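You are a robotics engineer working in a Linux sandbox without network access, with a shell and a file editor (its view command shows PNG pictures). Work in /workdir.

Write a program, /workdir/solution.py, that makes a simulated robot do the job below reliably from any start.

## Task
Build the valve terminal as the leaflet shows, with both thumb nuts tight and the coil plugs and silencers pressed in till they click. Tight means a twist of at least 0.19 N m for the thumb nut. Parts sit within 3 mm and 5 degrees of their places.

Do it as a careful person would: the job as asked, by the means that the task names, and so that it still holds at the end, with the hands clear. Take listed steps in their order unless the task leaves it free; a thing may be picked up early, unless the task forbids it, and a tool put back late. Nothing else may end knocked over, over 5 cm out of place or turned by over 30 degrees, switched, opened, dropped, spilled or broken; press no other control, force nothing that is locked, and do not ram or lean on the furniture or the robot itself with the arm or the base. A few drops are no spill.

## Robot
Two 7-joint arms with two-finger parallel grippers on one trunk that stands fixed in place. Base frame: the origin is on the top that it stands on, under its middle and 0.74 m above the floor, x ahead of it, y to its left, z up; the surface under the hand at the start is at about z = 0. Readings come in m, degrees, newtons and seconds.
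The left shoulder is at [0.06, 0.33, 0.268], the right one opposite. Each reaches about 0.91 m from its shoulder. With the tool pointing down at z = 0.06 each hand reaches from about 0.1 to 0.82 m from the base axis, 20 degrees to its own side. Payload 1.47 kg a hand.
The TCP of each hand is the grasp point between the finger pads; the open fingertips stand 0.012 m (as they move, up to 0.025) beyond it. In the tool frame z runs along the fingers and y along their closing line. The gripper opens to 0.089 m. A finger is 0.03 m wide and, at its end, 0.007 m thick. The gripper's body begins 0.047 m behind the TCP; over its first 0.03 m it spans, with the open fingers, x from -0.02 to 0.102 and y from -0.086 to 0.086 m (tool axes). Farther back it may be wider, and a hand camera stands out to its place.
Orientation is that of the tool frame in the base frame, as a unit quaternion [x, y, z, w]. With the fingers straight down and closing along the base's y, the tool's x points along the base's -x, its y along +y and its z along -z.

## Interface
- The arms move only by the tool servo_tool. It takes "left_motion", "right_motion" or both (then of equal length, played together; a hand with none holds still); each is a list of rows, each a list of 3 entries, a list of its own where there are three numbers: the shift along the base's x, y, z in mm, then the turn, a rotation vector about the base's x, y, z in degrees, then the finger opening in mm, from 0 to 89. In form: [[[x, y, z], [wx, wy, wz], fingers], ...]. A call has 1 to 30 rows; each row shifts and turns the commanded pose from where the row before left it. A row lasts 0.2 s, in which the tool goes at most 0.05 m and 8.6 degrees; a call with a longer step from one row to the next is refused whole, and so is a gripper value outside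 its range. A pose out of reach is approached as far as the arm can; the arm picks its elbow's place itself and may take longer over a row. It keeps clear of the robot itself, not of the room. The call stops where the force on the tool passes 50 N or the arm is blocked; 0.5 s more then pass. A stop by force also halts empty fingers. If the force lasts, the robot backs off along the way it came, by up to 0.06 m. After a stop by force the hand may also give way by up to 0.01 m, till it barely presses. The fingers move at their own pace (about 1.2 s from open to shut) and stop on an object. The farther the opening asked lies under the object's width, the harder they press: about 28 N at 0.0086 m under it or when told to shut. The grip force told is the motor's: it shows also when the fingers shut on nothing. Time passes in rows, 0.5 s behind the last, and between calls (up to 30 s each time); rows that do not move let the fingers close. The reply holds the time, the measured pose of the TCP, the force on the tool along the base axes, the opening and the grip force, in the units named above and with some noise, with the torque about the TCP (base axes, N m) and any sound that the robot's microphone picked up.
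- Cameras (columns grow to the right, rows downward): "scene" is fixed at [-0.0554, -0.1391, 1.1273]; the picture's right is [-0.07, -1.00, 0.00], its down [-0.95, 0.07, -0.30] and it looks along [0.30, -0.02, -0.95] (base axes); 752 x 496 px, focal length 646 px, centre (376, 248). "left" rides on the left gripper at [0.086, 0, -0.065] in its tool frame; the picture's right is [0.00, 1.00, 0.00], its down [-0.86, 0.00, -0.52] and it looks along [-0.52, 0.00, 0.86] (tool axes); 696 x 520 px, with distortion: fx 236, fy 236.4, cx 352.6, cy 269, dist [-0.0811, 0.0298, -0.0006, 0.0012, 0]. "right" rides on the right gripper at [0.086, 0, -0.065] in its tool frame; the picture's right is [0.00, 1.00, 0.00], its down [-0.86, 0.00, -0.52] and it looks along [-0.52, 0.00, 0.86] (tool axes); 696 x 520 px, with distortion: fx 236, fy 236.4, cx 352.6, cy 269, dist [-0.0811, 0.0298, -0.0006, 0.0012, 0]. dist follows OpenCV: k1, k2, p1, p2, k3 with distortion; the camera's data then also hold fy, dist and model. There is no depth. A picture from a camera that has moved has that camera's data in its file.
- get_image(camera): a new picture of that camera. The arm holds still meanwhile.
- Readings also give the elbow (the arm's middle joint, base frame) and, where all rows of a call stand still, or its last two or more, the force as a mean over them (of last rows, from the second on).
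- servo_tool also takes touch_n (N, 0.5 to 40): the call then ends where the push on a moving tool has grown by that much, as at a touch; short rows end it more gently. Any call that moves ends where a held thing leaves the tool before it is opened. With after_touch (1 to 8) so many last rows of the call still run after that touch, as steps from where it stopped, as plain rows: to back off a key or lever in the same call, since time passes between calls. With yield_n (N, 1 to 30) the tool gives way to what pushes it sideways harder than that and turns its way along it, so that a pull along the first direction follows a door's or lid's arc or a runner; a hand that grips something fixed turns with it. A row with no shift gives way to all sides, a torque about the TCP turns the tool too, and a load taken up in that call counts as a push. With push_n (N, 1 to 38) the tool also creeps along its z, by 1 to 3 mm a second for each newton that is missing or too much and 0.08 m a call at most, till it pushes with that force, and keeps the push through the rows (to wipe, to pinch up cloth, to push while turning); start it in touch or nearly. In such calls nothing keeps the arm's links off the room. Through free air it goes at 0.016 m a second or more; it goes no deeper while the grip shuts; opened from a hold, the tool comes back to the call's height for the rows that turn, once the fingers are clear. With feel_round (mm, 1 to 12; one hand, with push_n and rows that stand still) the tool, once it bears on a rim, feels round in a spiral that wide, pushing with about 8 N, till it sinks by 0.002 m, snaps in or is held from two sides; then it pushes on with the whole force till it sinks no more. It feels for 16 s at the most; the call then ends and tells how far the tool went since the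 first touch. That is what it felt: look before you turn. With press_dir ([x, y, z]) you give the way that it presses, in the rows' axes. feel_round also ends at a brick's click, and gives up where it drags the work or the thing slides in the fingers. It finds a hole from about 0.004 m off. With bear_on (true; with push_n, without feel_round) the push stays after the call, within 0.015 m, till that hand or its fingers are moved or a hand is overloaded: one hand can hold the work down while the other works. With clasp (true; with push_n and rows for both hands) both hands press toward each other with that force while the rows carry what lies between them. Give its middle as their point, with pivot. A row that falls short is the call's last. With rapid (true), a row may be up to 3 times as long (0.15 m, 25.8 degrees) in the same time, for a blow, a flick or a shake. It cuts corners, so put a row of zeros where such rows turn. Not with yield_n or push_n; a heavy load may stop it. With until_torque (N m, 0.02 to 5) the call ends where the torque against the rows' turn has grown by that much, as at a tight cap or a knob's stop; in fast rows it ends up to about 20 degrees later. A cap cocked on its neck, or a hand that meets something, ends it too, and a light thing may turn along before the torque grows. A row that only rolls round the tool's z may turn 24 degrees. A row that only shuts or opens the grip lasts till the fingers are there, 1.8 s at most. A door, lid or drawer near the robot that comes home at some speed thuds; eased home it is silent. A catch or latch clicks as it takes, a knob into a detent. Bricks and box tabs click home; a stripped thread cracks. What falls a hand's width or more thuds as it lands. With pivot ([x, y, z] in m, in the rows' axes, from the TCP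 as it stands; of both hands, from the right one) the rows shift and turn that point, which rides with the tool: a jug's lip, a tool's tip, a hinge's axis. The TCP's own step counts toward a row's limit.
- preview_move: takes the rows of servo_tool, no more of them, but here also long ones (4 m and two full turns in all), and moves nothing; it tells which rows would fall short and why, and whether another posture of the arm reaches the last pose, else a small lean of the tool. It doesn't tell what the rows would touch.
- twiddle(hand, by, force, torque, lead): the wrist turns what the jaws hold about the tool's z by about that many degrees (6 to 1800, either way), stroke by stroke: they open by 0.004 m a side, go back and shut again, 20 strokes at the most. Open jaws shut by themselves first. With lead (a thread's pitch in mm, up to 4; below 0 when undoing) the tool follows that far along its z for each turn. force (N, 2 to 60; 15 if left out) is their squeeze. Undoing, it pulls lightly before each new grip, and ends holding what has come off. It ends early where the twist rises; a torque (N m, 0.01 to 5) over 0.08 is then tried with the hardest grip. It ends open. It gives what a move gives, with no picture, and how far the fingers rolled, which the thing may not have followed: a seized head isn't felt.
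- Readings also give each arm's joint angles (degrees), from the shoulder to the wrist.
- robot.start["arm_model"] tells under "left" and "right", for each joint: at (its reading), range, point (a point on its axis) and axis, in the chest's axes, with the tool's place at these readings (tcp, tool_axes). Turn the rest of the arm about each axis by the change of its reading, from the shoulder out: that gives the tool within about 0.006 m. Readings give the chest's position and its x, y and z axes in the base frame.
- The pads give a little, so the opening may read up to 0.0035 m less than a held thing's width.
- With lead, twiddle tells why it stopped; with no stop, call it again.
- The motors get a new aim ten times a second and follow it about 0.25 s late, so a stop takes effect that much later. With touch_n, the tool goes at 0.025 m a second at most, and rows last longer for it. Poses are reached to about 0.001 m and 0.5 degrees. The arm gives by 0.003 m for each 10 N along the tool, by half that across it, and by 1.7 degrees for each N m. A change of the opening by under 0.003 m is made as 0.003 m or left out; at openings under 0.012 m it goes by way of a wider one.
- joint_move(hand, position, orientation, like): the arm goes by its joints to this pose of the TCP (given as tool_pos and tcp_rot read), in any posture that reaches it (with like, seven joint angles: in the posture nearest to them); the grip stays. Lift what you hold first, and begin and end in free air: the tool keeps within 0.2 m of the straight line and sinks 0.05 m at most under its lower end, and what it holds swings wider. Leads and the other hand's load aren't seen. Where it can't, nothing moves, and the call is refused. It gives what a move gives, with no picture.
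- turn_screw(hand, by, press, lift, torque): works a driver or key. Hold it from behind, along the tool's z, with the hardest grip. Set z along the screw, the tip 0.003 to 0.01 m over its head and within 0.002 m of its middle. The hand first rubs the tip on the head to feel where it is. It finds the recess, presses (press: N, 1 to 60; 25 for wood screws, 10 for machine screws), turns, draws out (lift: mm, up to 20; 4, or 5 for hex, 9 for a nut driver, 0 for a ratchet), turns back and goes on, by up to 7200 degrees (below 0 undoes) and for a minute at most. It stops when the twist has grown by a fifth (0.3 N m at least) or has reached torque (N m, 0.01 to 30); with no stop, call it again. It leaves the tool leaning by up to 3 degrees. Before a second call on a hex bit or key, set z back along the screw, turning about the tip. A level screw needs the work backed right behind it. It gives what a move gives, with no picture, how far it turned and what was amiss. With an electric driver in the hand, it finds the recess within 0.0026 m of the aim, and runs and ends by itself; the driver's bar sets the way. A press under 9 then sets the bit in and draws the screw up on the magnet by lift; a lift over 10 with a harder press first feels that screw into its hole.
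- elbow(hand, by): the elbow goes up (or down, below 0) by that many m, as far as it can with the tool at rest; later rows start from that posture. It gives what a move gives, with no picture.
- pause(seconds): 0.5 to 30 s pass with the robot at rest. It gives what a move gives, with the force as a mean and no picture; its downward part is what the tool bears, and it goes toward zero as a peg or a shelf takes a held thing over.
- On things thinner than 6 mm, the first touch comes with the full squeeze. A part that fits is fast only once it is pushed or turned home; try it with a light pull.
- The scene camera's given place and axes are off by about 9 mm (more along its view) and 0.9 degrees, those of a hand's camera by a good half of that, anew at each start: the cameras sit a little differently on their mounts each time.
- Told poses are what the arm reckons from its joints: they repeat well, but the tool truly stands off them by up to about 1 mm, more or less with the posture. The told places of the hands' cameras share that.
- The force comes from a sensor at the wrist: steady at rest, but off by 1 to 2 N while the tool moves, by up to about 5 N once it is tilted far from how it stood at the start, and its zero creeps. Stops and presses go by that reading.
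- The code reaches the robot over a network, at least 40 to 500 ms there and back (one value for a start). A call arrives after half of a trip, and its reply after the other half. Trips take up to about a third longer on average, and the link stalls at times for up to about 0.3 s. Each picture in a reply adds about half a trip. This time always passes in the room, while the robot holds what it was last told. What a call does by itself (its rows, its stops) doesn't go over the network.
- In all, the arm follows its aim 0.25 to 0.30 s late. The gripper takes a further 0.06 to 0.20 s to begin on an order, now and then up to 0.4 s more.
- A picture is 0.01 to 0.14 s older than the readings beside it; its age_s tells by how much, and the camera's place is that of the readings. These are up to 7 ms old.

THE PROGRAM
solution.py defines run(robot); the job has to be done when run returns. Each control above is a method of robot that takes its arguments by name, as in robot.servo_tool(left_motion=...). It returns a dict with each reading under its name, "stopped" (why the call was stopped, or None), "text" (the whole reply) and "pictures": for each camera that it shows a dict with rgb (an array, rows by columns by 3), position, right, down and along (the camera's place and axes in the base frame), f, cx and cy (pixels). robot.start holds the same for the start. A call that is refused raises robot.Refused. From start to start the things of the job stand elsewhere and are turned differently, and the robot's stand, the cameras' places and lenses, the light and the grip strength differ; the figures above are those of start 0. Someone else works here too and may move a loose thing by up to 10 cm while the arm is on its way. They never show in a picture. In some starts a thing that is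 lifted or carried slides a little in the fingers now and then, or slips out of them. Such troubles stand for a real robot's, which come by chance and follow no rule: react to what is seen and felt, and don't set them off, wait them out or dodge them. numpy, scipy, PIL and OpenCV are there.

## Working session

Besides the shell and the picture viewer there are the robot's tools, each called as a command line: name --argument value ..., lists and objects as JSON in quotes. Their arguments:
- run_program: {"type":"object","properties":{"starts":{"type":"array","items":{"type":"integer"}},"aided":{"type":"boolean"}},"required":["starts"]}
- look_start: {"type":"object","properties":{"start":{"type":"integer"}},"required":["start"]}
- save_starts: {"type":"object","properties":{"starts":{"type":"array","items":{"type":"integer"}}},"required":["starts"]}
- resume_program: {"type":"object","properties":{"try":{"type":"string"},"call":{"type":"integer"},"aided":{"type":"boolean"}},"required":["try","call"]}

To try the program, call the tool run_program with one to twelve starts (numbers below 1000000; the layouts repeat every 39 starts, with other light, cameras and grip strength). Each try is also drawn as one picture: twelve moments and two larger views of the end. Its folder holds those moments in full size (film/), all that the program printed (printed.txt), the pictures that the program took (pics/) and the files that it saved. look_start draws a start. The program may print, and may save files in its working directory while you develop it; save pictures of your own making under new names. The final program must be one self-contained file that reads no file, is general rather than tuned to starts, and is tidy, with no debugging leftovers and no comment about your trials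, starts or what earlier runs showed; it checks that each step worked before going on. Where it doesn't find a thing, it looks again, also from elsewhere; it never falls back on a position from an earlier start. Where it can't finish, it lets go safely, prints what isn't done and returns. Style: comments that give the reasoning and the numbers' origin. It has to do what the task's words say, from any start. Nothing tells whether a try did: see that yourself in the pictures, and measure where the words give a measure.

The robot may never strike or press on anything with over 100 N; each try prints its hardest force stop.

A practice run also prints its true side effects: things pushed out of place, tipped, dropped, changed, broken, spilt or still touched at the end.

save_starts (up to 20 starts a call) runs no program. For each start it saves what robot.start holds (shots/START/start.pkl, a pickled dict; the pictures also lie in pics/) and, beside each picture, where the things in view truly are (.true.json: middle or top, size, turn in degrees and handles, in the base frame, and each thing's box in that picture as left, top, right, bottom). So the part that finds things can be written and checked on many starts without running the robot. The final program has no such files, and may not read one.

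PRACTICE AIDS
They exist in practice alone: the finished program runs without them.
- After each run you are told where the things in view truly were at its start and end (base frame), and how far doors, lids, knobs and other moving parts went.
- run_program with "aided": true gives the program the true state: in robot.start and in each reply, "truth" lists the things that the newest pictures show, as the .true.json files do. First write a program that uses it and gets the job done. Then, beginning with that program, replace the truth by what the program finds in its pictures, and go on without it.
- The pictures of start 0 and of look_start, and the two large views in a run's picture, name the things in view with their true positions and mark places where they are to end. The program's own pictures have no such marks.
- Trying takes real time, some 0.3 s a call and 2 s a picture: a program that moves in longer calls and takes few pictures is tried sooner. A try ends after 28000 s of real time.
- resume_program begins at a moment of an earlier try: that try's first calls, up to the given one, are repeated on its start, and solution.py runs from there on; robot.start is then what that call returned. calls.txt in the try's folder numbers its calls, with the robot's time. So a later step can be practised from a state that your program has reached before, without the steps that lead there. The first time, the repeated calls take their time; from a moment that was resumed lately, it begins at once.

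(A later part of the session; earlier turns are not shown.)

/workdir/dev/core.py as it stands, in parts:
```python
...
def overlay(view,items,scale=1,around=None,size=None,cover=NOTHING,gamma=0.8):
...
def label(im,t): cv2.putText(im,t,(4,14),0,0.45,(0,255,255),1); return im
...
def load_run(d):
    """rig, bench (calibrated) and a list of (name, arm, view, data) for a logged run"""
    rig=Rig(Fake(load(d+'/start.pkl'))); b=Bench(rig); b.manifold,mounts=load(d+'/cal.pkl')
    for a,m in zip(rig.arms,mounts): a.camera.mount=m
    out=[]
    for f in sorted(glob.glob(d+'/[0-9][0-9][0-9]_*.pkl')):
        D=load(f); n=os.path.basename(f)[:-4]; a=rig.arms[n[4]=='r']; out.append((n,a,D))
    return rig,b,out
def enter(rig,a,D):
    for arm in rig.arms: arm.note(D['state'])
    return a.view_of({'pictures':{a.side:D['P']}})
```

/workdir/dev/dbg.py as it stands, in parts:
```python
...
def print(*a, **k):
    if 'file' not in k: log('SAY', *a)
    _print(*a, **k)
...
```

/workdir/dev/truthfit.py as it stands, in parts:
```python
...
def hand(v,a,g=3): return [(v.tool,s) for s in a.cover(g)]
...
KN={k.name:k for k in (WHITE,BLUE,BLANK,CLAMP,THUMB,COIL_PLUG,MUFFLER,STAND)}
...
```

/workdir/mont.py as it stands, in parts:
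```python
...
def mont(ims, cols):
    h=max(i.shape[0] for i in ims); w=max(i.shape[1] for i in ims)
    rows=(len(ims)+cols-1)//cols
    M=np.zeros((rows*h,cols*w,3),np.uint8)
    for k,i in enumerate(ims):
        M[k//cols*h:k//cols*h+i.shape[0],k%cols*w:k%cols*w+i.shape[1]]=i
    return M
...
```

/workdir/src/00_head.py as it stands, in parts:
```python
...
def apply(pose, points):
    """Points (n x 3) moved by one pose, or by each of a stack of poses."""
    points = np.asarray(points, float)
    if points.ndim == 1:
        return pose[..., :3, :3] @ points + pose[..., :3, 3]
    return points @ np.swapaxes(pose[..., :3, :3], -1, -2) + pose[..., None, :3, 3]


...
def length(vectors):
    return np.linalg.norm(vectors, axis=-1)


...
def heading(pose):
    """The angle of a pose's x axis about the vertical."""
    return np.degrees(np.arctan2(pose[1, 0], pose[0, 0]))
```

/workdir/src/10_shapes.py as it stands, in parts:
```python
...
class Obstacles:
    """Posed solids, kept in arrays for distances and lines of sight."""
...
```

```bash
cd /workdir; sed -n '600,668p' runs/022_start6/log.txt | cut -c1-330 | grep -v joint; echo ....; awk '/SEAT coil plug in station 5 False/{n=NR} {a[NR]=$0} END{for(i=n-8;i<n+22;i++)print a[i]}' runs/022_start6/log.txt | cut -c1-300
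```

```text
   measure 0.96 [-1.4  -0.06  2.12  0.    2.16 -0.  ] truth [('l plug', array([ 1.6, -0.2,  0.9]), 0.0, 0)]
   manifold [ 0.01 -0.28 -0.05  0.06  0.14  0.01]
  #449 1172s servo r {'touch_n': 8} [289.2 142.5 134.9] F [ 1.5 -0.3 -1.3] w 18.2 q [49 34  4 88 27 83 43]   
  #450 1174s servo r {'touch_n': 8} [288.8 141.8 124. ] F [ 1.5 -0.2 -1.1] w 18.2 q [49 34  4 89 27 82 42]   
  #451 PIC 081_r by aim
   measure 0.89 [ 0.03 -0.1   0.04  0.    0.03 -0.  ] truth [('l plug', array([2. , 0.1, 1. ]), 0.0, 2)]
   manifold [ 0.15 -0.27 -0.01  0.09  0.09  0.04]
  #452 1176s servo r {'touch_n': 8} [288.8 141.6 121.7] F [ 1.4 -0.4 -1.1] w 18.2 q [49 35  4 89 27 82 42]   
  #453 1177s servo r  [288.8 141.6 121.8] F [ 1.5 -0.3 -1.1] w 18.2 q [49 35  4 89 27 82 42]   
  #454 1179s servo r  [289.8 142.8 122.8] F [ 1.6 -0.5 -1.3] w 18.2 q [49 35  4 89 27 82 42]   
  #455 1181s servo r {'touch_n': 5} [290.1 143.  117.7] F [ 1.7 -0.6 -0.3] w 18.2 q [49 35  4 89 27 81 42] stopped in row 6 (right hand): the force on the tool changed by as much as was asked; the commanded pose now l {'stopped in row 6 (right hand)': "the force on the tool changed by as much as was asked; the commanded pose now
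  #456 1197s servo r {'push_n': 8, 'feel_round': 3} [287.3 142.5 113.6] F [ 0.9  0.2 -0.1] w 18.2 q [47 37  5 87 27 83 41] stopped in row 3 (right hand): it sank and bears again, or is held from two sides; the commanded pose is now t {'the right tool went since the first touch': [-0.0027, -0.0006, -0.004], 'stopped in row 3 (rig
  #457 1200s servo r {'push_n': 20} [287.7 143.  110.8] F [-2.2 -8.5 19.7] w 18.2 q [47 38  6 87 27 84 41]   
  #458 1202s servo r {'push_n': 24} [287.5 143.1 109.7] F [-2.5 -7.9 23.4] w 18.2 q [47 38  6 86 27 84 40]  {'heard': 'snap'} 
  #459 1203s servo r  [287.6 143.1 109.7] F [-2.6 -7.8 23.2] w 18.2 q [47 38  6 86 27 84 40]   
SEAT coil plug in station 1 True from [ 0.67  0.89 12.11 -0.02 -0.07 -0.35] to [-1.53  1.19 -0.99  0.35  2.98  1.82]
  #460 1205s servo r  [287.6 143.  109.8] F [ 1.6 -0.4 -1.2] w 24.1 q [47 38  6 86 26 84 40]   
  #461 1207s servo r  [287.3 142.7 123.1] F [ 1.5 -0.4 -1.4] w 24.1 q [47 36  6 87 26 84 42]   
  #462 1208s servo r  [287.9 142.7 140.7] F [ 1.1 -0.3 -1.2] w 24.1 q [47 36  6 85 26 87 42]   
  #463 PIC 082_r by locate
   manifold [ 0.41  0.04 -0.15  0.02  0.14  0.07]
   locate 0.1 [('l plug', array([ 0.8, -0.3,  0.5]), 2.0, 4)]
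PICK coil plug [ 461. -364.    9.] right fits cost 3 27 8 real 1390
  #464 1210s servo r  [287.7 142.8 140.4] F [ 1.2 -0.4 -1.1] w 38.0 q [47 36  6 85 26 87 42]   
  #469 PIC 083_r by look_again
   obs 15 things 0.5s  +coil (460,-364,9|167 s1.1 t2.8)
  #470 1220s servo r  [ 463.3 -349.3  124.7] F [ 0.8 -0.7 -1.2] w 38.0 q [ 23  13  -6 124 -38  73 142]   
  #471 1224s servo r {'touch_n': 8} [ 462.9 -349.7   54.8] F [ 0.6 -0.9 -0.7] w 38.0 q [ 22  22  -7 125 -40  65 147]   
  #472 1226s servo r {'touch_n': 8} [ 463.6 -349.2   30.1] F [ 0.7 -0.6 -0.9] w 38.0 q [ 22  26  -7 124 -41  62 149]   
  #473 PIC 084_r by pick
   low 0.95 [-0.15 -0.49 -0.02] truth [('l plug', array([0.1, 0.5, 0.2]), 76.0, 90)]
  #474 1228s servo r  [ 463.5 -349.2   30.1] F [ 0.8 -0.8 -0.8] w 18.2 q [ 22  26  -7 124 -41  62 149]   
   hold vs plan [ 0.63  0.    0.71  0.   -0.07 -0.  ]
  #475 1230s servo r  [ 462.8 -349.8   54.8] F [ 0.8 -0.7 -1.2] w 18.2 q [ 23  22  -7 125 -40  65 147]   
  #476 1232s servo r  [ 463.5 -349.8  125.3] F [ 0.8 -1.1 -1. ] w 18.2 q [ 23  13  -7 124 -38  73 141]   
  #480 PIC 085_r by aim
   measure 0.98 [ 0.26  0.13 -0.94  0.    4.74 -0.  ] truth [('l plug', array([ 0.2,  0.2, -0. ]), -180.0, 0)]
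   manifold [ 0.04 -0.21  0.34  0.01 -0.08 -0.02]
  #481 1242s servo r {'touch_n': 8} [244.3 106.4 134.7] F [ 0.5 -0.6  2.5] w 18.2 q [ 83  10   3 130 -65  58 -48]   
  #482 1243s servo r {'touch_n': 8} [244.1 105.7 122.3] F [ 0.3 -0.6  2.4] w 18.2 q [ 83  12   3 131 -66  57 -47]   
  #483 PIC 086_r by aim
   measure 0.91 [ 0.02  0.16  0.02  0.   -0.02  0.  ] truth [('l plug', array([ 1. , -0.3,  0.6]), -180.0, 5)]
   manifold [-0.04 -0.19  0.23 -0.01 -0.07 -0.01]
  #484 1246s servo r {'touch_n': 8} [244.4 106.1 120.3] F [ 0.5 -0.4  2.4] w 18.2 q [ 83  12   3 131 -66  57 -46]   
  #485 1247s servo r  [244.3 106.1 120.3] F [ 0.6 -0.4  2.4] w 18.2 q [ 83  12   3 131 -66  57 -46]   
  #486 1248s servo r  [245.4 105.1 121.6] F [ 0.3 -0.9  2.3] w 18.2 q [ 83  12   3 131 -66  57 -47]   
  #487 1250s servo r {'touch_n': 5} [245.1 104.9 117.3] F [ 0.  -1.1  2.9] w 18.2 q [ 83  12   3 131 -66  57 -46] stopped in row 5 (right hand): the force on the tool changed by as much as was asked; the commanded pose now l {'stopped in row 5 (right hand)': "the force on the tool changed by as much as was asked; the commanded p
  #488 1264s servo r {'push_n': 8, 'feel_round': 3} [241.8 106.7 113.4] F [-0.2  0.3  2.9] w 18.2 q [ 82  14   4 129 -65  60 -44] stopped in row 3 (right hand): it sank and bears again, or is held from two sides; the commanded pose is now t {'the right tool went since the first touch': [-0.0035, 0.0016, -0.0036], 'stopped in row
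  #489 1266s servo r {'push_n': 20} [241.4 107.3 112.8] F [-2.  -7.7 19.8] w 18.2 q [ 83  15   5 128 -66  61 -43]   
  #490 1269s servo r {'push_n': 24} [241.4 107.5 112.5] F [-2.4 -9.5 24. ] w 18.2 q [ 83  15   5 128 -66  61 -43]   
  #491 1271s servo r {'push_n': 28} [241.2 107.5 112. ] F [-2.5 -9.7 27.9] w 18.2 q [ 83  15   5 128 -66  61 -42]   
  #492 1272s servo r  [241.3 107.5 111.8] F [-3.4 -9.6 27.7] w 18.2 q [ 83  15   5 128 -66  61 -42]   
SEAT coil plug in station 2 False from [ 0.75 -0.67 12.39 -0.23 -0.08  0.11] to [-3.35  1.73  2.59  0.65 -1.98 -3.15]
  #493 1274s servo r  [241.7 107.2 112.2] F [ 0.7 -0.3  6.9] w 18.2 q [ 82  14   5 129 -66  60 -43]   
  #494 1275s servo r {'touch_n': 8} [242.8 106.2 113. ] F [-3.9 -0.5  7. ] w 18.2 q [ 80  12   5 131 -66  56 -47]   
  #495 PIC 087_r by aim
   measure 0.82 [-0.09  0.09 -0.1   0.    0.05  0.  ] truth [('l plug', array([ 0.7, -0.8,  0.2]), -179.0, 6)]
   manifold [ 0.12  0.19  0.21 -0.1  -0.05 -0.18]
  #496 1277s servo r {'touch_n': 8} [242.7 106.4 112.9] F [-4.2 -3.6 12.9] w 18.2 q [ 81  13   5 131 -66  56 -46]   
  #497 1278s servo r  [242.8 106.5 115.9] F [-6.4 -1.5  3.7] w 18.2 q [ 81  12   5 130 -66  57 -47]   
SAY coil plug in station 2: the hand did not get through (out of reach)
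  #498 1280s servo r  [247.2 104.5 141. ] F [ 0.1 -0.5  2.3] w 18.2 q [ 80   9   5 131 -64  58 -50]   
....
  #660 1606s servo r  [244.6  -1.4 120.7] F [ 0.5 -0.5  2.1] w 18.2 q [ 79  -5   5 152 -70  54 -42]   
  #661 1607s servo r  [244.6  -1.5 120.7] F [ 0.5 -0.4  2.1] w 18.2 q [ 79  -5   5 152 -70  54 -42]   
  #662 1609s servo r {'touch_n': 5} [243.2  -1.2 118.1] F [ 0.4 -0.6  1.9] w 18.2 q [ 79  -5   5 152 -70  54 -41] stopped in row 4 (right hand): the force on the tool changed by as much as was asked; the commanded pose now l {'stopped in row 4 (right hand)': "the force on the tool changed by as much
  #663 1621s servo r {'push_n': 8, 'feel_round': 3} [241.8  -1.2 112.8] F [ 0.8 -0.5  2.6] w 18.2 q [ 79  -2   7 150 -70  58 -37] stopped in row 3 (right hand): it sank and bears again, or is held from two sides; the commanded pose is now t {'the right tool went since the first touch': [-0.0011, 0.0
  #664 1623s servo r {'push_n': 20} [241.6  -1.  111.8] F [-1.6 -7.4 20.2] w 18.2 q [ 79  -1   8 150 -70  59 -36]   
  #665 1626s servo r {'push_n': 24} [241.6  -0.9 111. ] F [-1.5 -8.5 23. ] w 18.2 q [ 79   0   8 150 -70  59 -36]   
  #666 1628s servo r {'push_n': 28} [241.7  -0.8 110.3] F [ -2.  -10.7  28.8] w 18.2 q [ 79   0   8 150 -71  59 -35]   
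  #667 1629s servo r  [241.9  -0.8 110.2] F [-1.2 -7.7 25. ] w 18.2 q [ 79   0   8 150 -70  59 -36]   
SEAT coil plug in station 5 False from [ 0.3   0.41 11.6  -0.09 -0.16 -0.06] to [-2.4   1.11  1.1   0.47 -3.08 -3.1 ]
  #668 1631s servo r  [242.3  -1.  111. ] F [ 1.8  2.4 -4.5] w 18.2 q [ 78  -2   8 150 -70  57 -37]   
  #669 1632s servo r {'touch_n': 8} [243.8  -1.9 112.4] F [-1.8  0.5 -1. ] w 18.2 q [ 77  -5   6 152 -70  52 -42]   
  #670 PIC 117_r by aim
   measure 0.92 [-0.03  0.05 -0.03  0.01 -0.01 -0.01] truth [('l plug', array([ 0.3, -0.8,  0.3]), -179.0, 1)]
   manifold [-0.24  0.35  0.18  0.06 -0.15  0.1 ]
  #671 1634s servo r {'touch_n': 8} [243.7  -1.8 112.3] F [-2.8 -1.8  4.1] w 18.2 q [ 77  -5   6 152 -70  52 -42]   
  #672 1636s servo r  [244.5  -2.  120.1] F [ 0.4 -0.4  1.6] w 18.2 q [ 77  -5   7 152 -70  54 -42]   
  #673 1637s servo r  [244.3  -1.9 120. ] F [ 0.4 -0.4  1.5] w 18.2 q [ 77  -5   7 152 -70  54 -42]   
  #674 1638s servo r {'touch_n': 5} [244.   -1.6 118. ] F [ 0.5 -0.2  1.7] w 18.2 q [ 77  -5   7 152 -70  54 -41] stopped in row 3 (right hand): the force on the tool changed by as much as was asked; the commanded pose now l {'stopped in row 3 (right hand)': "the force on the tool changed by as much
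  #675 1656s servo r {'push_n': 8, 'feel_round': 3} [241.4  -2.1 112.9] F [ 3.2 -0.2  2.9] w 18.2 q [ 76  -3   9 152 -72  55 -40]  {'the right tool went since the first touch': [-0.0016, -0.0004, -0.0038]} 
  #676 1658s servo r {'push_n': 20} [241.6  -1.8 110.5] F [ 1.1 -4.5 19.2] w 18.2 q [ 76  -2  10 152 -73  56 -39]   
  #677 1661s servo r {'push_n': 24} [241.4  -1.5 109.7] F [ 0.6 -5.9 23.4] w 18.2 q [ 76  -2  10 152 -73  56 -38]   
  #678 1664s servo r {'push_n': 28} [241.5  -1.5 108.4] F [ 0.4 -8.3 27.7] w 18.2 q [ 76  -2  10 152 -73  56 -38]  {'heard': 'snap'} 
  #679 1665s servo r  [241.4  -1.5 108.3] F [ 0.7 -8.  27.4] w 18.2 q [ 76  -2  10 152 -73  57 -37]   
SEAT coil plug in station 5 True from [ 0.17 -0.06 10.88  0.08 -0.25 -0.06] to [-2.73  0.34 -0.82 -0.82 -3.07  1.03]
  #680 1667s servo r  [241.3  -1.6 108.5] F [ 0.6 -0.5  1.8] w 24.1 q [ 76  -2  10 152 -73  57 -37]   
  #681 1668s servo r  [239.7  -2.9 123.5] F [ 0.8 -0.5  1.8] w 24.1 q [ 76  -6  10 153 -71  55 -42]   
  #682 1670s servo r  [239.7  -2.9 133.5] F [ 0.3 -0.5  1.7] w 24.1 q [ 76  -8  10 153 -69  56 -44]   
  #683 PIC 118_r by locate
   manifold [-0.53  0.43  0.23  0.05 -0.04 -0.03]
   locate 0.2 [('l plug', array([-1.6,  0.7,  0.5]), -180.0, 6)]
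```

```bash
cd /workdir; ls runs/022_start6 | grep -v pkl; sed -n '455,460p' runs/022_start6/calls.txt | cut -c1-600; grep -hoE "'stopped in row [0-9]+ \((right|left) hand\)': .*" runs/022_start*/log.txt | sed -E 's/[0-9]+/N/g; s/right|left/S/g' | sort | uniq -c | sort -rn | cut -c1-400; grep -h twidd runs/022_start6/log.txt | cut -c1-520
```

```text
calls.txt
film
film.png
log.txt
pics
printed.txt
solution.py
455 1180.7 s servo_tool
456 1197.0 s servo_tool
457 1199.5 s servo_tool
458 1202.0 s servo_tool
459 1203.1 s servo_tool
460 1205.2 s servo_tool
     65 'stopped in row N (S hand)': "the force on the tool changed by as much as was asked; the commanded pose now lies on the row's line, as far along as the tool got"} 
     33 'stopped in row N (S hand)': 'it sank and bears again, or is held from two sides; the commanded pose is now the measured one'} 
      2 'stopped in row N (S hand)': 'the held thing S the tool; the commanded pose is now the measured one'} 
  #314 673s twidd r {'by': 1440.0, 'force': 15, 'lead': np.float64(1.0)} [237.5 192.1 102.3] F [ 0.2 -0.4 -0.1] w 37.6 q [ 77  24  -6 107   2  49 175]  {'fingers rolled': 1100.0, 'strokes': 7} 
  #317 737s twidd r {'by': np.float64(1061.9148422450685), 'force': 15, 'lead': np.float64(1.0)} [237.7 191.9 100.5] F [ 0.6 -0.4 -0.1] w 37.6 q [ 71  24   1 107   0  49 157]  {'fingers rolled': 880.0, 'strokes': 6} 
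  #375 901s twidd l {'by': 1440.0, 'force': 15, 'lead': np.float64(1.0)} [238.3 -51.2 101.4] F [0.7 0.  0.1] w 38.0 q [  36    2   29  138   -1   40 -155]  {'fingers rolled': 1030.0, 'strokes': 7} 
  #378 965s twidd l {'by': np.float64(1052.9257205437661), 'force': 15, 'lead': np.float64(1.0)} [238.2 -51.5  97.1] F [ 0.6 -0.2  0.2] w 37.6 q [  29    3   36  138   -2   39 -154]  {'fingers rolled': 900.0, 'strokes': 6} 
  #391 1019s twidd l {'by': 720, 'force': 15, 'lead': np.float64(1.0), 'torque': 0.26} [238.3 -51.8  96.7] F [ 0.5 -0.2  0.2] w 38.3 q [ 30   4  35 137  -3  40 -19] the twist at the wrist rose to the torque asked for {'fingers rolled': 335.0, 'strokes': 5} 
  #392 1032s twidd l {'by': 720, 'force': 15, 'lead': np.float64(1.0), 'torque': 0.26} [238.3 -52.   96.5] F [0.5 0.1 0.2] w 36.3 q [ 30   4  35 137  -3  40 -25] the twist at the wrist rose to the torque asked for {'fingers rolled': 1.0, 'strokes': 2} 
  #410 1087s twidd r {'by': 720, 'force': 15, 'lead': np.float64(1.0), 'torque': 0.26} [238.  192.4  99.2] F [ 1.  -0.7  0.4] w 37.6 q [ 67  24   5 108  -3  48  11] the twist at the wrist rose to the torque asked for {'fingers rolled': 192.0, 'strokes': 4} 
  #411 1100s twidd r {'by': 720, 'force': 15, 'lead': np.float64(1.0), 'torque': 0.26} [238.2 192.7  99.1] F [ 0.8 -0.7  0.5] w 37.6 q [ 67  24   4 108  -2  48  16] the twist at the wrist rose to the torque asked for {'fingers rolled': 1.0, 'strokes': 2} 
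```

```bash
cd /workdir; export OMP_NUM_THREADS=1 OPENBLAS_NUM_THREADS=1; cat > dev/t25.py <<'E'
from truthfit import *
ims=[]
for d,names in (('runs/022_start6',['080','081','085','086','101','102','115','116','134','135','138']),('runs/022_start2',['011','012','021','022'])):
    rig,b,pics=load_run(d)
    print([n for n,a,D in pics if D['hold']])
    for n,a,D in pics:
        if n[:3] in names and D['hold']:
            v=enter(rig,a,D); k=KN[D['hold'][0]]; P=v.tool@D['hold'][1]
            ims.append(label(overlay(v,[(k.shape,P)],3,apply(P,k.shape.middle),(110,130),Obstacles(hand(v,a,0))),n))
cv2.imwrite('v/a.png',mont(ims,5))
E
python dev/t25.py
```

```text
['011_l', '012_l', '016_r', '020_l', '021_l', '025_l', '026_l', '030_r', '034_l', '035_l', '039_r', '040_r', '044_r', '045_r', '053_r', '054_r', '061_l', '065_l', '066_l', '075_r', '076_r', '080_r', '081_r', '085_r', '086_r', '087_r', '088_r', '093_r', '094_r', '098_r', '102_r', '103_r', '111_r', '115_r', '116_r', '117_r', '121_l', '125_r', '126_r', '134_r', '138_r', '139_r', '144_r', '148_l', '149_l']
['010_l', '011_l', '015_r', '016_r', '020_l', '021_l', '022_l', '023_l', '024_l', '029_l', '030_l', '031_l', '032_l', '033_l', '038_l', '039_l', '040_l', '041_l', '042_l', '047_l', '048_l', '049_l', '050_l', '051_l', '056_l', '057_l', '058_l', '059_l', '060_l', '065_l', '066_l', '067_l', '068_l', '069_l', '077_l', '081_l', '085_r', '089_r', '093_r']
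```

View /workdir/v/a.png

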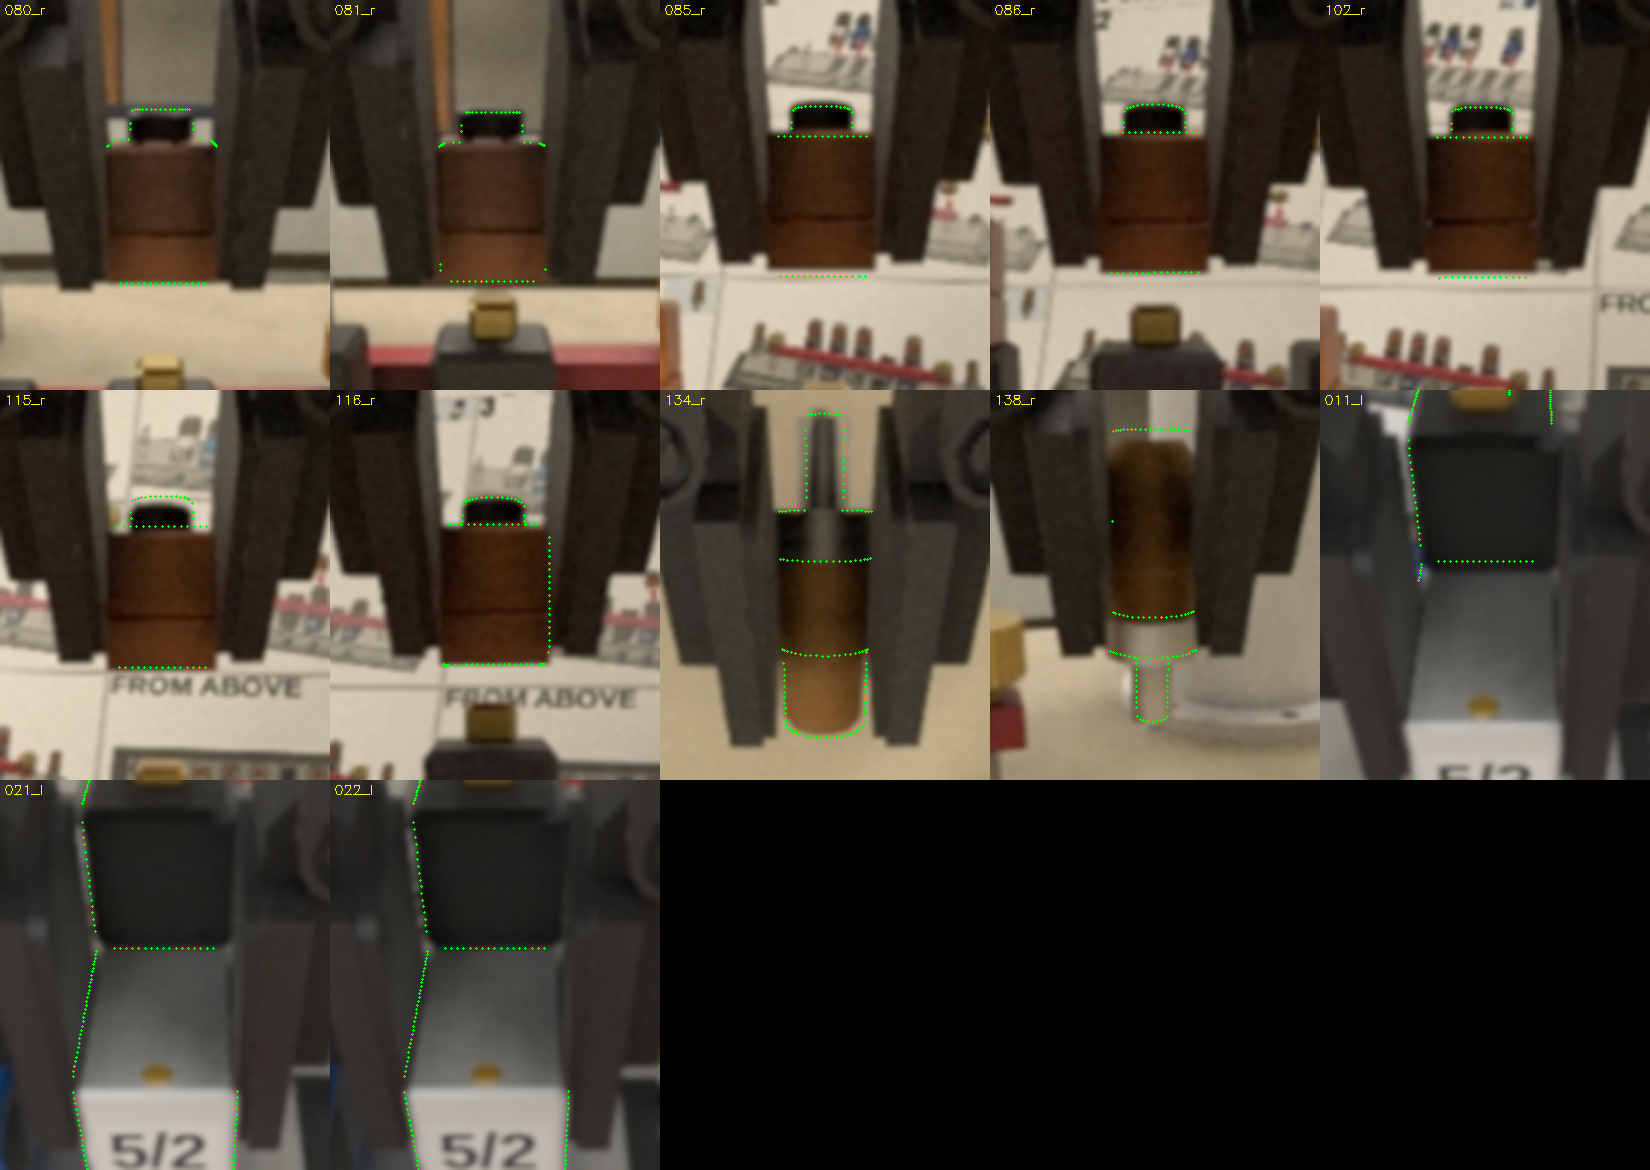

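```bash
cd /workdir; export OMP_NUM_THREADS=1 OPENBLAS_NUM_THREADS=1; cat > dev/t26.py <<'E'
from truthfit import *
for d in sorted(glob.glob('runs/'+sys.argv[1]+'*')):
    rig,b,pics=load_run(d); prev=None; print(d)
    for n,a,D in pics:
        if D['hold']:
            if prev is None: H=D['hold'][1]; k=KN[D['hold'][0]]; first=True
            v=enter(rig,a,D); P=v.tool@H; c=apply(P,k.shape.middle)
            u=min(D['truth'],key=lambda u:length(1000*np.array(u['centre'])-c)); e=1000*np.array(u['centre'])-c
            if first: print(' ',n,k.name[:9].ljust(9),'base',e.round(1),'tool',(e@v.tool[:3,:3]).round(1),'tilt %d exp %.0f'%(u['tilt'],np.degrees(np.arccos(P[2,2]))),'yaw %d exp %.0f'%(u['yaw'],heading(P)))
            first=False
        prev=D['hold']
E
python dev/t26.py 022
```

```text
runs/022_start2
  010_l white val base [-0.6 -0.1 -0.1] tool [ 0.6 -0.1  0.1] tilt 1 exp 0 yaw -90 exp -90
  015_r blue valv base [0.5 0.4 0. ] tool [-0.5  0.4 -0. ] tilt 0 exp 0 yaw -90 exp -90
  020_l white val base [ 0.3 -0.  -1.8] tool [-0.3 -0.   1.8] tilt 3 exp 0 yaw -90 exp -90
  029_l white val base [-0.4  0.5 -0.3] tool [0.4 0.5 0.3] tilt 0 exp 0 yaw -90 exp -90
  038_l white val base [-0.6  0.2  0.2] tool [ 0.6  0.2 -0.2] tilt 0 exp 0 yaw -90 exp -90
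  047_l white val base [ 0.  -0.2  0.3] tool [-0.  -0.2 -0.3] tilt 0 exp 0 yaw -90 exp -90
  056_l white val base [-0.2  0.3 -0.4] tool [0.2 0.3 0.4] tilt 0 exp 0 yaw -90 exp -90
  065_l white val base [-1.2  0.2  0. ] tool [ 1.2  0.2 -0. ] tilt 0 exp 0 yaw -90 exp -90
  077_l white val base [-0.1  0.3 -0.5] tool [-0.4  0.3  0.3] tilt 91 exp 90 yaw -45 exp -45
  081_l white val base [0.8 0.5 0.3] tool [-0.8  0.4 -0.3] tilt 90 exp 90 yaw -90 exp -90
  085_r white val base [-0.5 -0.3 -0.2] tool [ 0.5 -0.3  0.2] tilt 90 exp 90 yaw -90 exp -90
  089_r white val base [-0.9 -0.1  0. ] tool [ 0.9 -0.1 -0. ] tilt 90 exp 90 yaw -90 exp -90
  093_r white val base [-0.7 -0.1 -0.5] tool [ 0.7 -0.1  0.5] tilt 90 exp 90 yaw -90 exp -90
runs/022_start3
  010_r white val base [ 1.7 -0.4 -0.7] tool [-1.7 -0.4  0.7] tilt 0 exp 0 yaw -90 exp -90
  019_r white val base [ 1.2 -0.6  0.3] tool [-1.2 -0.6 -0.3] tilt 0 exp 0 yaw -90 exp -90
  024_l blue valv base [-0.4  0.3 -1.2] tool [0.4 0.3 1.2] tilt 0 exp 0 yaw -90 exp -90
  029_r white val base [-1.2 -0.6 -1.3] tool [-0.3 -1.3  1.3] tilt 0 exp 0 yaw -44 exp -45
  033_r white val base [-2.7 -0.5 -0.6] tool [-2.7  0.5  0.6] tilt 0 exp 0 yaw -90 exp -90
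  038_l blue valv base [0.4 1.1 0.4] tool [-0.4  1.1 -0.4] tilt 0 exp 0 yaw -90 exp -90
  043_l blanking  base [-0.4 -0.3 -0.5] tool [0.5 0.4 0.3] tilt 0 exp 0 yaw 90 exp -90
  047_l blanking  base [0.6 0.5 0.1] tool [-0.6  0.5 -0.1] tilt 1 exp 0 yaw -90 exp -90
runs/022_start6
  011_l white val base [ 0.7 -0.2 -0.7] tool [-0.7 -0.2  0.7] tilt 0 exp 0 yaw -90 exp -90
  016_r blue valv base [-1.5  0.1  0.3] tool [1.4 0.1 0.5] tilt 0 exp 0 yaw -90 exp -90
  020_l blue valv base [ 0.4  0.7 -0.6] tool [ 0.4 -0.7  0.6] tilt 0 exp 0 yaw -90 exp -90
  025_l white val base [ 0.5 -0.4 -1.4] tool [-0.5 -0.4  1.4] tilt 2 exp 0 yaw -90 exp -90
  030_r blue valv base [-0.9  0.5 -0.2] tool [ 0.3 -0.3  1. ] tilt 0 exp 0 yaw -135 exp -135
  034_l blue valv base [1.2 0.1 0.7] tool [ 1.2 -0.1 -0.7] tilt 0 exp 0 yaw -90 exp -90
  039_r blanking  base [-0.4  0.3 -1.8] tool [0.4 0.3 1.8] tilt 4 exp 0 yaw 90 exp -90
  044_r clamp bar base [-0.8  0.2  0.8] tool [-0.2  0.8 -0.8] tilt 0 exp 0 yaw -90 exp -90
  053_r thumb nut base [-0.5  0.7  0.3] tool [ 0.7 -0.5 -0.3] tilt 1 exp 0 yaw 126 exp -90
  061_l thumb nut base [-0.5 -0.5 -0.9] tool [-0.1  0.1  1.1] tilt 1 exp 0 yaw -130 exp 120
  065_l thumb nut base [ 0.6 -0.   0.5] tool [ 0.  -0.6 -0.5] tilt 1 exp 0 yaw 148 exp 90
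  075_r coil plug base [-1.4 -0.2 -2. ] tool [0.4 0.2 2.4] tilt 2 exp 0 yaw 0 exp -90
  080_r coil plug base [-0.7 -0.2 -0.1] tool [-0.6  0.2  0.5] tilt 0 exp 0 yaw 0 exp -90
  085_r coil plug base [-0.6  0.3  0.4] tool [ 0.1  0.3 -0.7] tilt 0 exp 0 yaw -180 exp 90
  093_r coil plug base [-0.3 -0.4  0.2] tool [ 0.1 -0.4 -0.3] tilt 1 exp 0 yaw -180 exp 90
  098_r coil plug base [-0.8 -1.1  0.2] tool [1.1 0.8 0.4] tilt 90 exp 90 yaw 77 exp -180
  102_r coil plug base [-0.2 -0.4  0.6] tool [-0.3 -0.4 -0.5] tilt 0 exp 0 yaw -180 exp 90
  111_r coil plug base [-0.3 -1.5  0.2] tool [-1.5 -0.3 -0.2] tilt 90 exp 90 yaw 76 exp 180
  115_r coil plug base [-0.1 -0.1 -1.5] tool [ 1.1 -0.1  1. ] tilt 4 exp 0 yaw -180 exp 90
  121_l silencer  base [ 0.4 -1.8 -0.3] tool [ 1.8 -0.4  0.2] tilt 93 exp 93 yaw -164 exp -180
  125_r silencer  base [-0.8 -0.2  0.6] tool [-0.9  0.4  0.1] tilt 1 exp 0 yaw -9 exp -105
  134_r silencer  base [-0.4 -0.2 -0.5] tool [-0.5  0.4  0.2] tilt 93 exp 93 yaw -45 exp 45
  138_r silencer  base [-1.4  0.1 -1.7] tool [-0.2  0.3  2.2] tilt 1 exp 0 yaw -46 exp -105
  144_r silencer  base [-1.  -0.6  0.2] tool [ 0.6  1.  -0.2] tilt 93 exp 93 yaw -8 exp -0
  148_l silencer  base [ 0.8 -0.6 -0.6] tool [ 1.1 -0.1 -0.3] tilt 1 exp 0 yaw -78 exp -135
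```

```bash
cd /workdir; grep -n "stopped on its way" runs/022_start2/log.txt; awk '/stopped on its way/{n=NR} {a[NR]=$0} END{for(i=n-4;i<=NR;i++)print a[i]}' runs/022_start2/log.txt | grep -vE "^  #[0-9]+ [0-9]+s (servo|joint)" | cut -c1-200;  awk '/stopped on its way/{n=NR} {a[NR]=$0} END{for(i=n-3;i<=n;i++)print a[i]}' runs/022_start2/log.txt | cut -c1-260; grep -A12 "PICK coil plug \[144.  30" runs/022_start6/log.txt | grep -v joint | cut -c1-200; grep -B7 "SEAT.*silencer" runs/022_start6/log.txt | cut -c1-250
```

```text
566:SAY white valve in station 3: the arm was stopped on its way
   hold vs plan [-0.27  0.   -0.55  0.    0.03  0.  ]
SAY white valve in station 3: the arm was stopped on its way
  #417 PIC 074_l by recover
   obs 15 things 2.2s  +white(292,507,17|-163 s1.3 t2.0)
PICK white valve [292. 507.  17.] left STAGE to [410. 161.  27.] cost 20 3 8 real 839
  #420 PIC 075_l by look_again
   obs 15 things 1.1s  +white(294,506,17|-162 s1.5 t2.9)
  #424 PIC 076_l by pick
   low 0.82 [-0.82  1.29  0.4 ] truth [(' valve', array([ 0.9, -1.2, -1. ]), -163.0, 144)]
   hold vs plan [ 1.14  0.   -0.85  0.    0.02  0.  ]
  #430 PIC 077_l by set_down
   measure 0.61 [ 0.07 -0.88  0.05 -0.01 -0.12 -0.01] truth [(' valve', array([-0.6,  1. , -0.5]), -45.0, 91)]
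  #437 PIC 078_l by set_down
   obs 15 things 2.1s  +white(390,139,27|-45 s1.4 t2.8) +blue (230,259,30|-152 s0.8 t2.3)
PICK white valve [390. 139.  27.] left STAGE to [415. 130.  27.] cost 13 1 14 real 882
  #439 PIC 079_l by look_again
   obs 15 things 1.7s  +white(390,139,27|-45 s1.4 t2.9)
  #443 PIC 080_l by pick
   low 0.78 [-0.09 -0.7   0.54] truth [(' valve', array([ 0.1,  1.6, -0.3]), -45.0, 90)]
   hold vs plan [ 0.51  0.   -0.4  -0.   -0.11  0.  ]
  #448 PIC 081_l by set_down
   measure 0.56 [-4.06 -0.13 -0.22 -0.   -7.54 -0.  ] truth [(' valve', array([-3.3,  0.6,  0.1]), -90.0, 90)]
  #455 PIC 082_l by set_down
   obs 15 things 1.7s  +white(386,128,27|-89 s1.4 t2.7)
PICK white valve [386. 128.  27.] right STAGE to [415. 130.  27.] cost 13 11 12 real 920
  #465 PIC 083_r by look_again
   obs 15 things 4.8s  +white(387,131,27|-89 s1.3 t2.9)
  #469 PIC 084_r by pick
   low 0.88 [-0.39  0.07  0.59] truth [(' valve', array([-0.2, -0.8, -0.4]), -90.0, 90)]
   hold vs plan [ 0.08  0.   -1.16 -0.   -0.15 -0.  ]
  #474 PIC 085_r by set_down
   measure 0.79 [-1.65  0.31  0.95  0.   -0.92  0.01] truth [(' valve', array([-2.1, -0.7,  0.7]), -90.0, 90)]
  #481 PIC 086_r by set_down
   obs 15 things 2.3s  +white(386,131,27|-90 s1.3 t2.7)
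PICK white valve [386. 131.  27.] right STAGE to [415. 130.  27.] cost 13 10 10 real 975
  #483 PIC 087_r by look_again
   obs 15 things 4.6s  +white(386,131,27|-89 s1.3 t2.8)
  #487 PIC 088_r by pick
   low 0.70 [-0.34  0.2   0.46] truth [(' valve', array([-1. , -1.3, -0.3]), -90.0, 90)]
   hold vs plan [ 0.37  0.   -0.63 -0.   -0.11 -0.  ]
  #492 PIC 089_r by set_down
   measure 0.81 [-0.89  0.41  0.58  0.01 -0.67  0.  ] truth [(' valve', array([-1.8, -0.5,  0.6]), -90.0, 90)]
  #499 PIC 090_r by set_down
   obs 15 things 2.5s  +white(386,131,27|-90 s1.3 t2.7)
PICK white valve [386. 131.  27.] right STAGE to [415. 130.  27.] cost 13 10 10 real 1017
  #501 PIC 091_r by look_again
   obs 15 things 4.6s  +white(385,131,27|-90 s1.3 t2.8)
  #505 PIC 092_r by pick
   low 0.72 [-0.17  0.12  0.35] truth [(' valve', array([-1.2, -1.2, -0.2]), -90.0, 90)]
   hold vs plan [ 0.04  0.   -0.12 -0.   -0.13  0.  ]
  #510 PIC 093_r by set_down
   measure 0.76 [-1.01  0.29  0.4   0.01 -0.79 -0.  ] truth [(' valve', array([-1.7, -0.4, -0.1]), -90.0, 90)]
  #517 PIC 094_r by set_down
   obs 15 things 2.2s  +white(385,131,27|-90 s1.3 t2.8)
SAY Stopped: white valve in station 3 did not succeed. Not done: white valve in station 3, blue valve in station 5, blanking block in station 4, clamp bar, left thumb nut, right thumb nut, coil plug i
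  #518 PIC 095_r by recover
   obs 15 things 1.2s  
SAY real 1080 cpu 128 sim 829 calls 518 pics 95 fitted 2
  #414 662s servo l  [331.3 430.   66.4] F [-0.3  0.5 -1.2] w 21.8 q [-21 -16   1 165   0  32  81]   
  #415 664s servo l  [330.6 429.8 116.8] F [ 0.   0.7 -1.1] w 21.8 q [-21 -26   1 162   0  44  80]   
  #416 665s joint l  [348.1 396.1 123.6] F [-0.2  0.8 -0.1] w 0.0 q [-13 -26   0 160   0  45  60] stopped (left hand): the held thing left the tool; the commanded pose is now the measured one {'stopped (left hand)': 'the held thing left the tool; the commanded
SAY white valve in station 3: the arm was stopped on its way
PICK coil plug [144.  30.   9.] right STAGE to [350.  81.   9.] cost 12 10 6 real 1796
  #595 1484s servo r  [250.6  70.2 145.9] F [ 0.6 -0.6  1.2] w 38.0 q [ 73   0   4 136 -47  48 -68]   
  #598 PIC 105_r by look_again
   obs 15 things 0.7s -coil (144,30,9|-95 s0.0 t2.6) +coil (152,30,13|-5 s1.4 t2.7)
SAY coil plug in station 5: the coil plug lies otherwise than it seemed
  #599 PIC 106_r by recover
   obs 15 things 0.4s  
PICK coil plug [152.  30.  13.] left STAGE to [350.  81.   9.] cost 19 6 21 real 1812
  #802 1891s servo r {'touch_n': 8} [288.4 219.2  96.3] F [ 1.7 -0.1 -1.5] w 14.9 q [53 41  4 84 31 70 57]   
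  #803 1892s servo r  [289.4 220.3  96.5] F [ 1.7 -0.2 -1.4] w 14.9 q [53 41  4 84 32 70 56]   
  #804 1894s servo r  [288.7 219.9  96.8] F [ 1.3 -0.2 -1.5] w 14.9 q [53 40  4 84 31 70 56]   
  #805 1896s servo r {'touch_n': 5} [288.4 220.3  92.2] F [ 1.9 -0.2 -1.4] w 14.9 q [53 41  4 84 31 69 56] stopped in row 5 (right hand): the force on the tool changed by as much as was asked; the commanded pose now l {'stopped in row 5 (right hand)'
  #806 1899s servo r {'push_n': 8, 'feel_round': 3} [288.6 220.5  80.4] F [ 1.5 -0.3 -0.4] w 14.9 q [53 43  5 84 31 69 55] stopped in row 3 (right hand): it sank and bears again, or is held from two sides; the commanded pose is now t {'the right tool
  #807 1902s servo r {'push_n': 20} [289.3 220.4  74.2] F [ -1.7 -10.1  16.7] w 15.2 q [52 44  5 83 32 69 54]  {'heard': 'snap'} 
  #808 1903s servo r  [289.2 220.2  73.9] F [ -1.7 -10.2  16.3] w 15.2 q [52 44  5 83 32 69 54]   
SEAT left silencer True from [-0.21 -0.13 18.05  0.32 -0.48  0.13] to [ 0.29  0.17 -4.85  0.53  1.28  0.86]
--
   manifold [-1.24  0.27  0.08  0.03  0.01 -0.01]
  #863 2000s servo l {'touch_n': 8} [ 284.  -100.7   95.1] F [ 0.6 -0.1 -0.7] w 14.9 q [ 59  50  -2  68  11 106  11]   
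  #864 2001s servo l  [ 284.1 -100.7   95.2] F [ 0.5 -0.2 -0.8] w 14.9 q [ 59  50  -2  68  11 106  11]   
  #865 2002s servo l  [ 284.  -100.9   94. ] F [ 0.5 -0.2 -0.8] w 14.9 q [ 59  51  -2  66  10 107  11]   
  #866 2005s servo l {'touch_n': 5} [ 283.9 -100.8   77.7] F [1.  0.1 0.7] w 14.9 q [ 59  53  -2  67  10 105  11] stopped in row 11 (left hand): the force on the tool changed by as much as was asked; the commanded pose now l {'stopped in row 11 (left
  #867 2008s servo l {'push_n': 20} [ 285.1 -101.4   72.5] F [ 0.4  2.3 16.6] w 15.2 q [ 58  54  -2  66  10 106  10]  {'heard': 'snap'} 
  #868 2009s servo l  [ 285.2 -101.3   72.4] F [ 0.7  2.5 16.4] w 15.2 q [ 58  54  -2  66  10 105  11]   
SEAT right silencer True from [ 0.2  -0.27 16.9   0.27  0.47 -0.23] to [ 1.4  -0.67 -4.7   0.43  0.64  0.  ]
```

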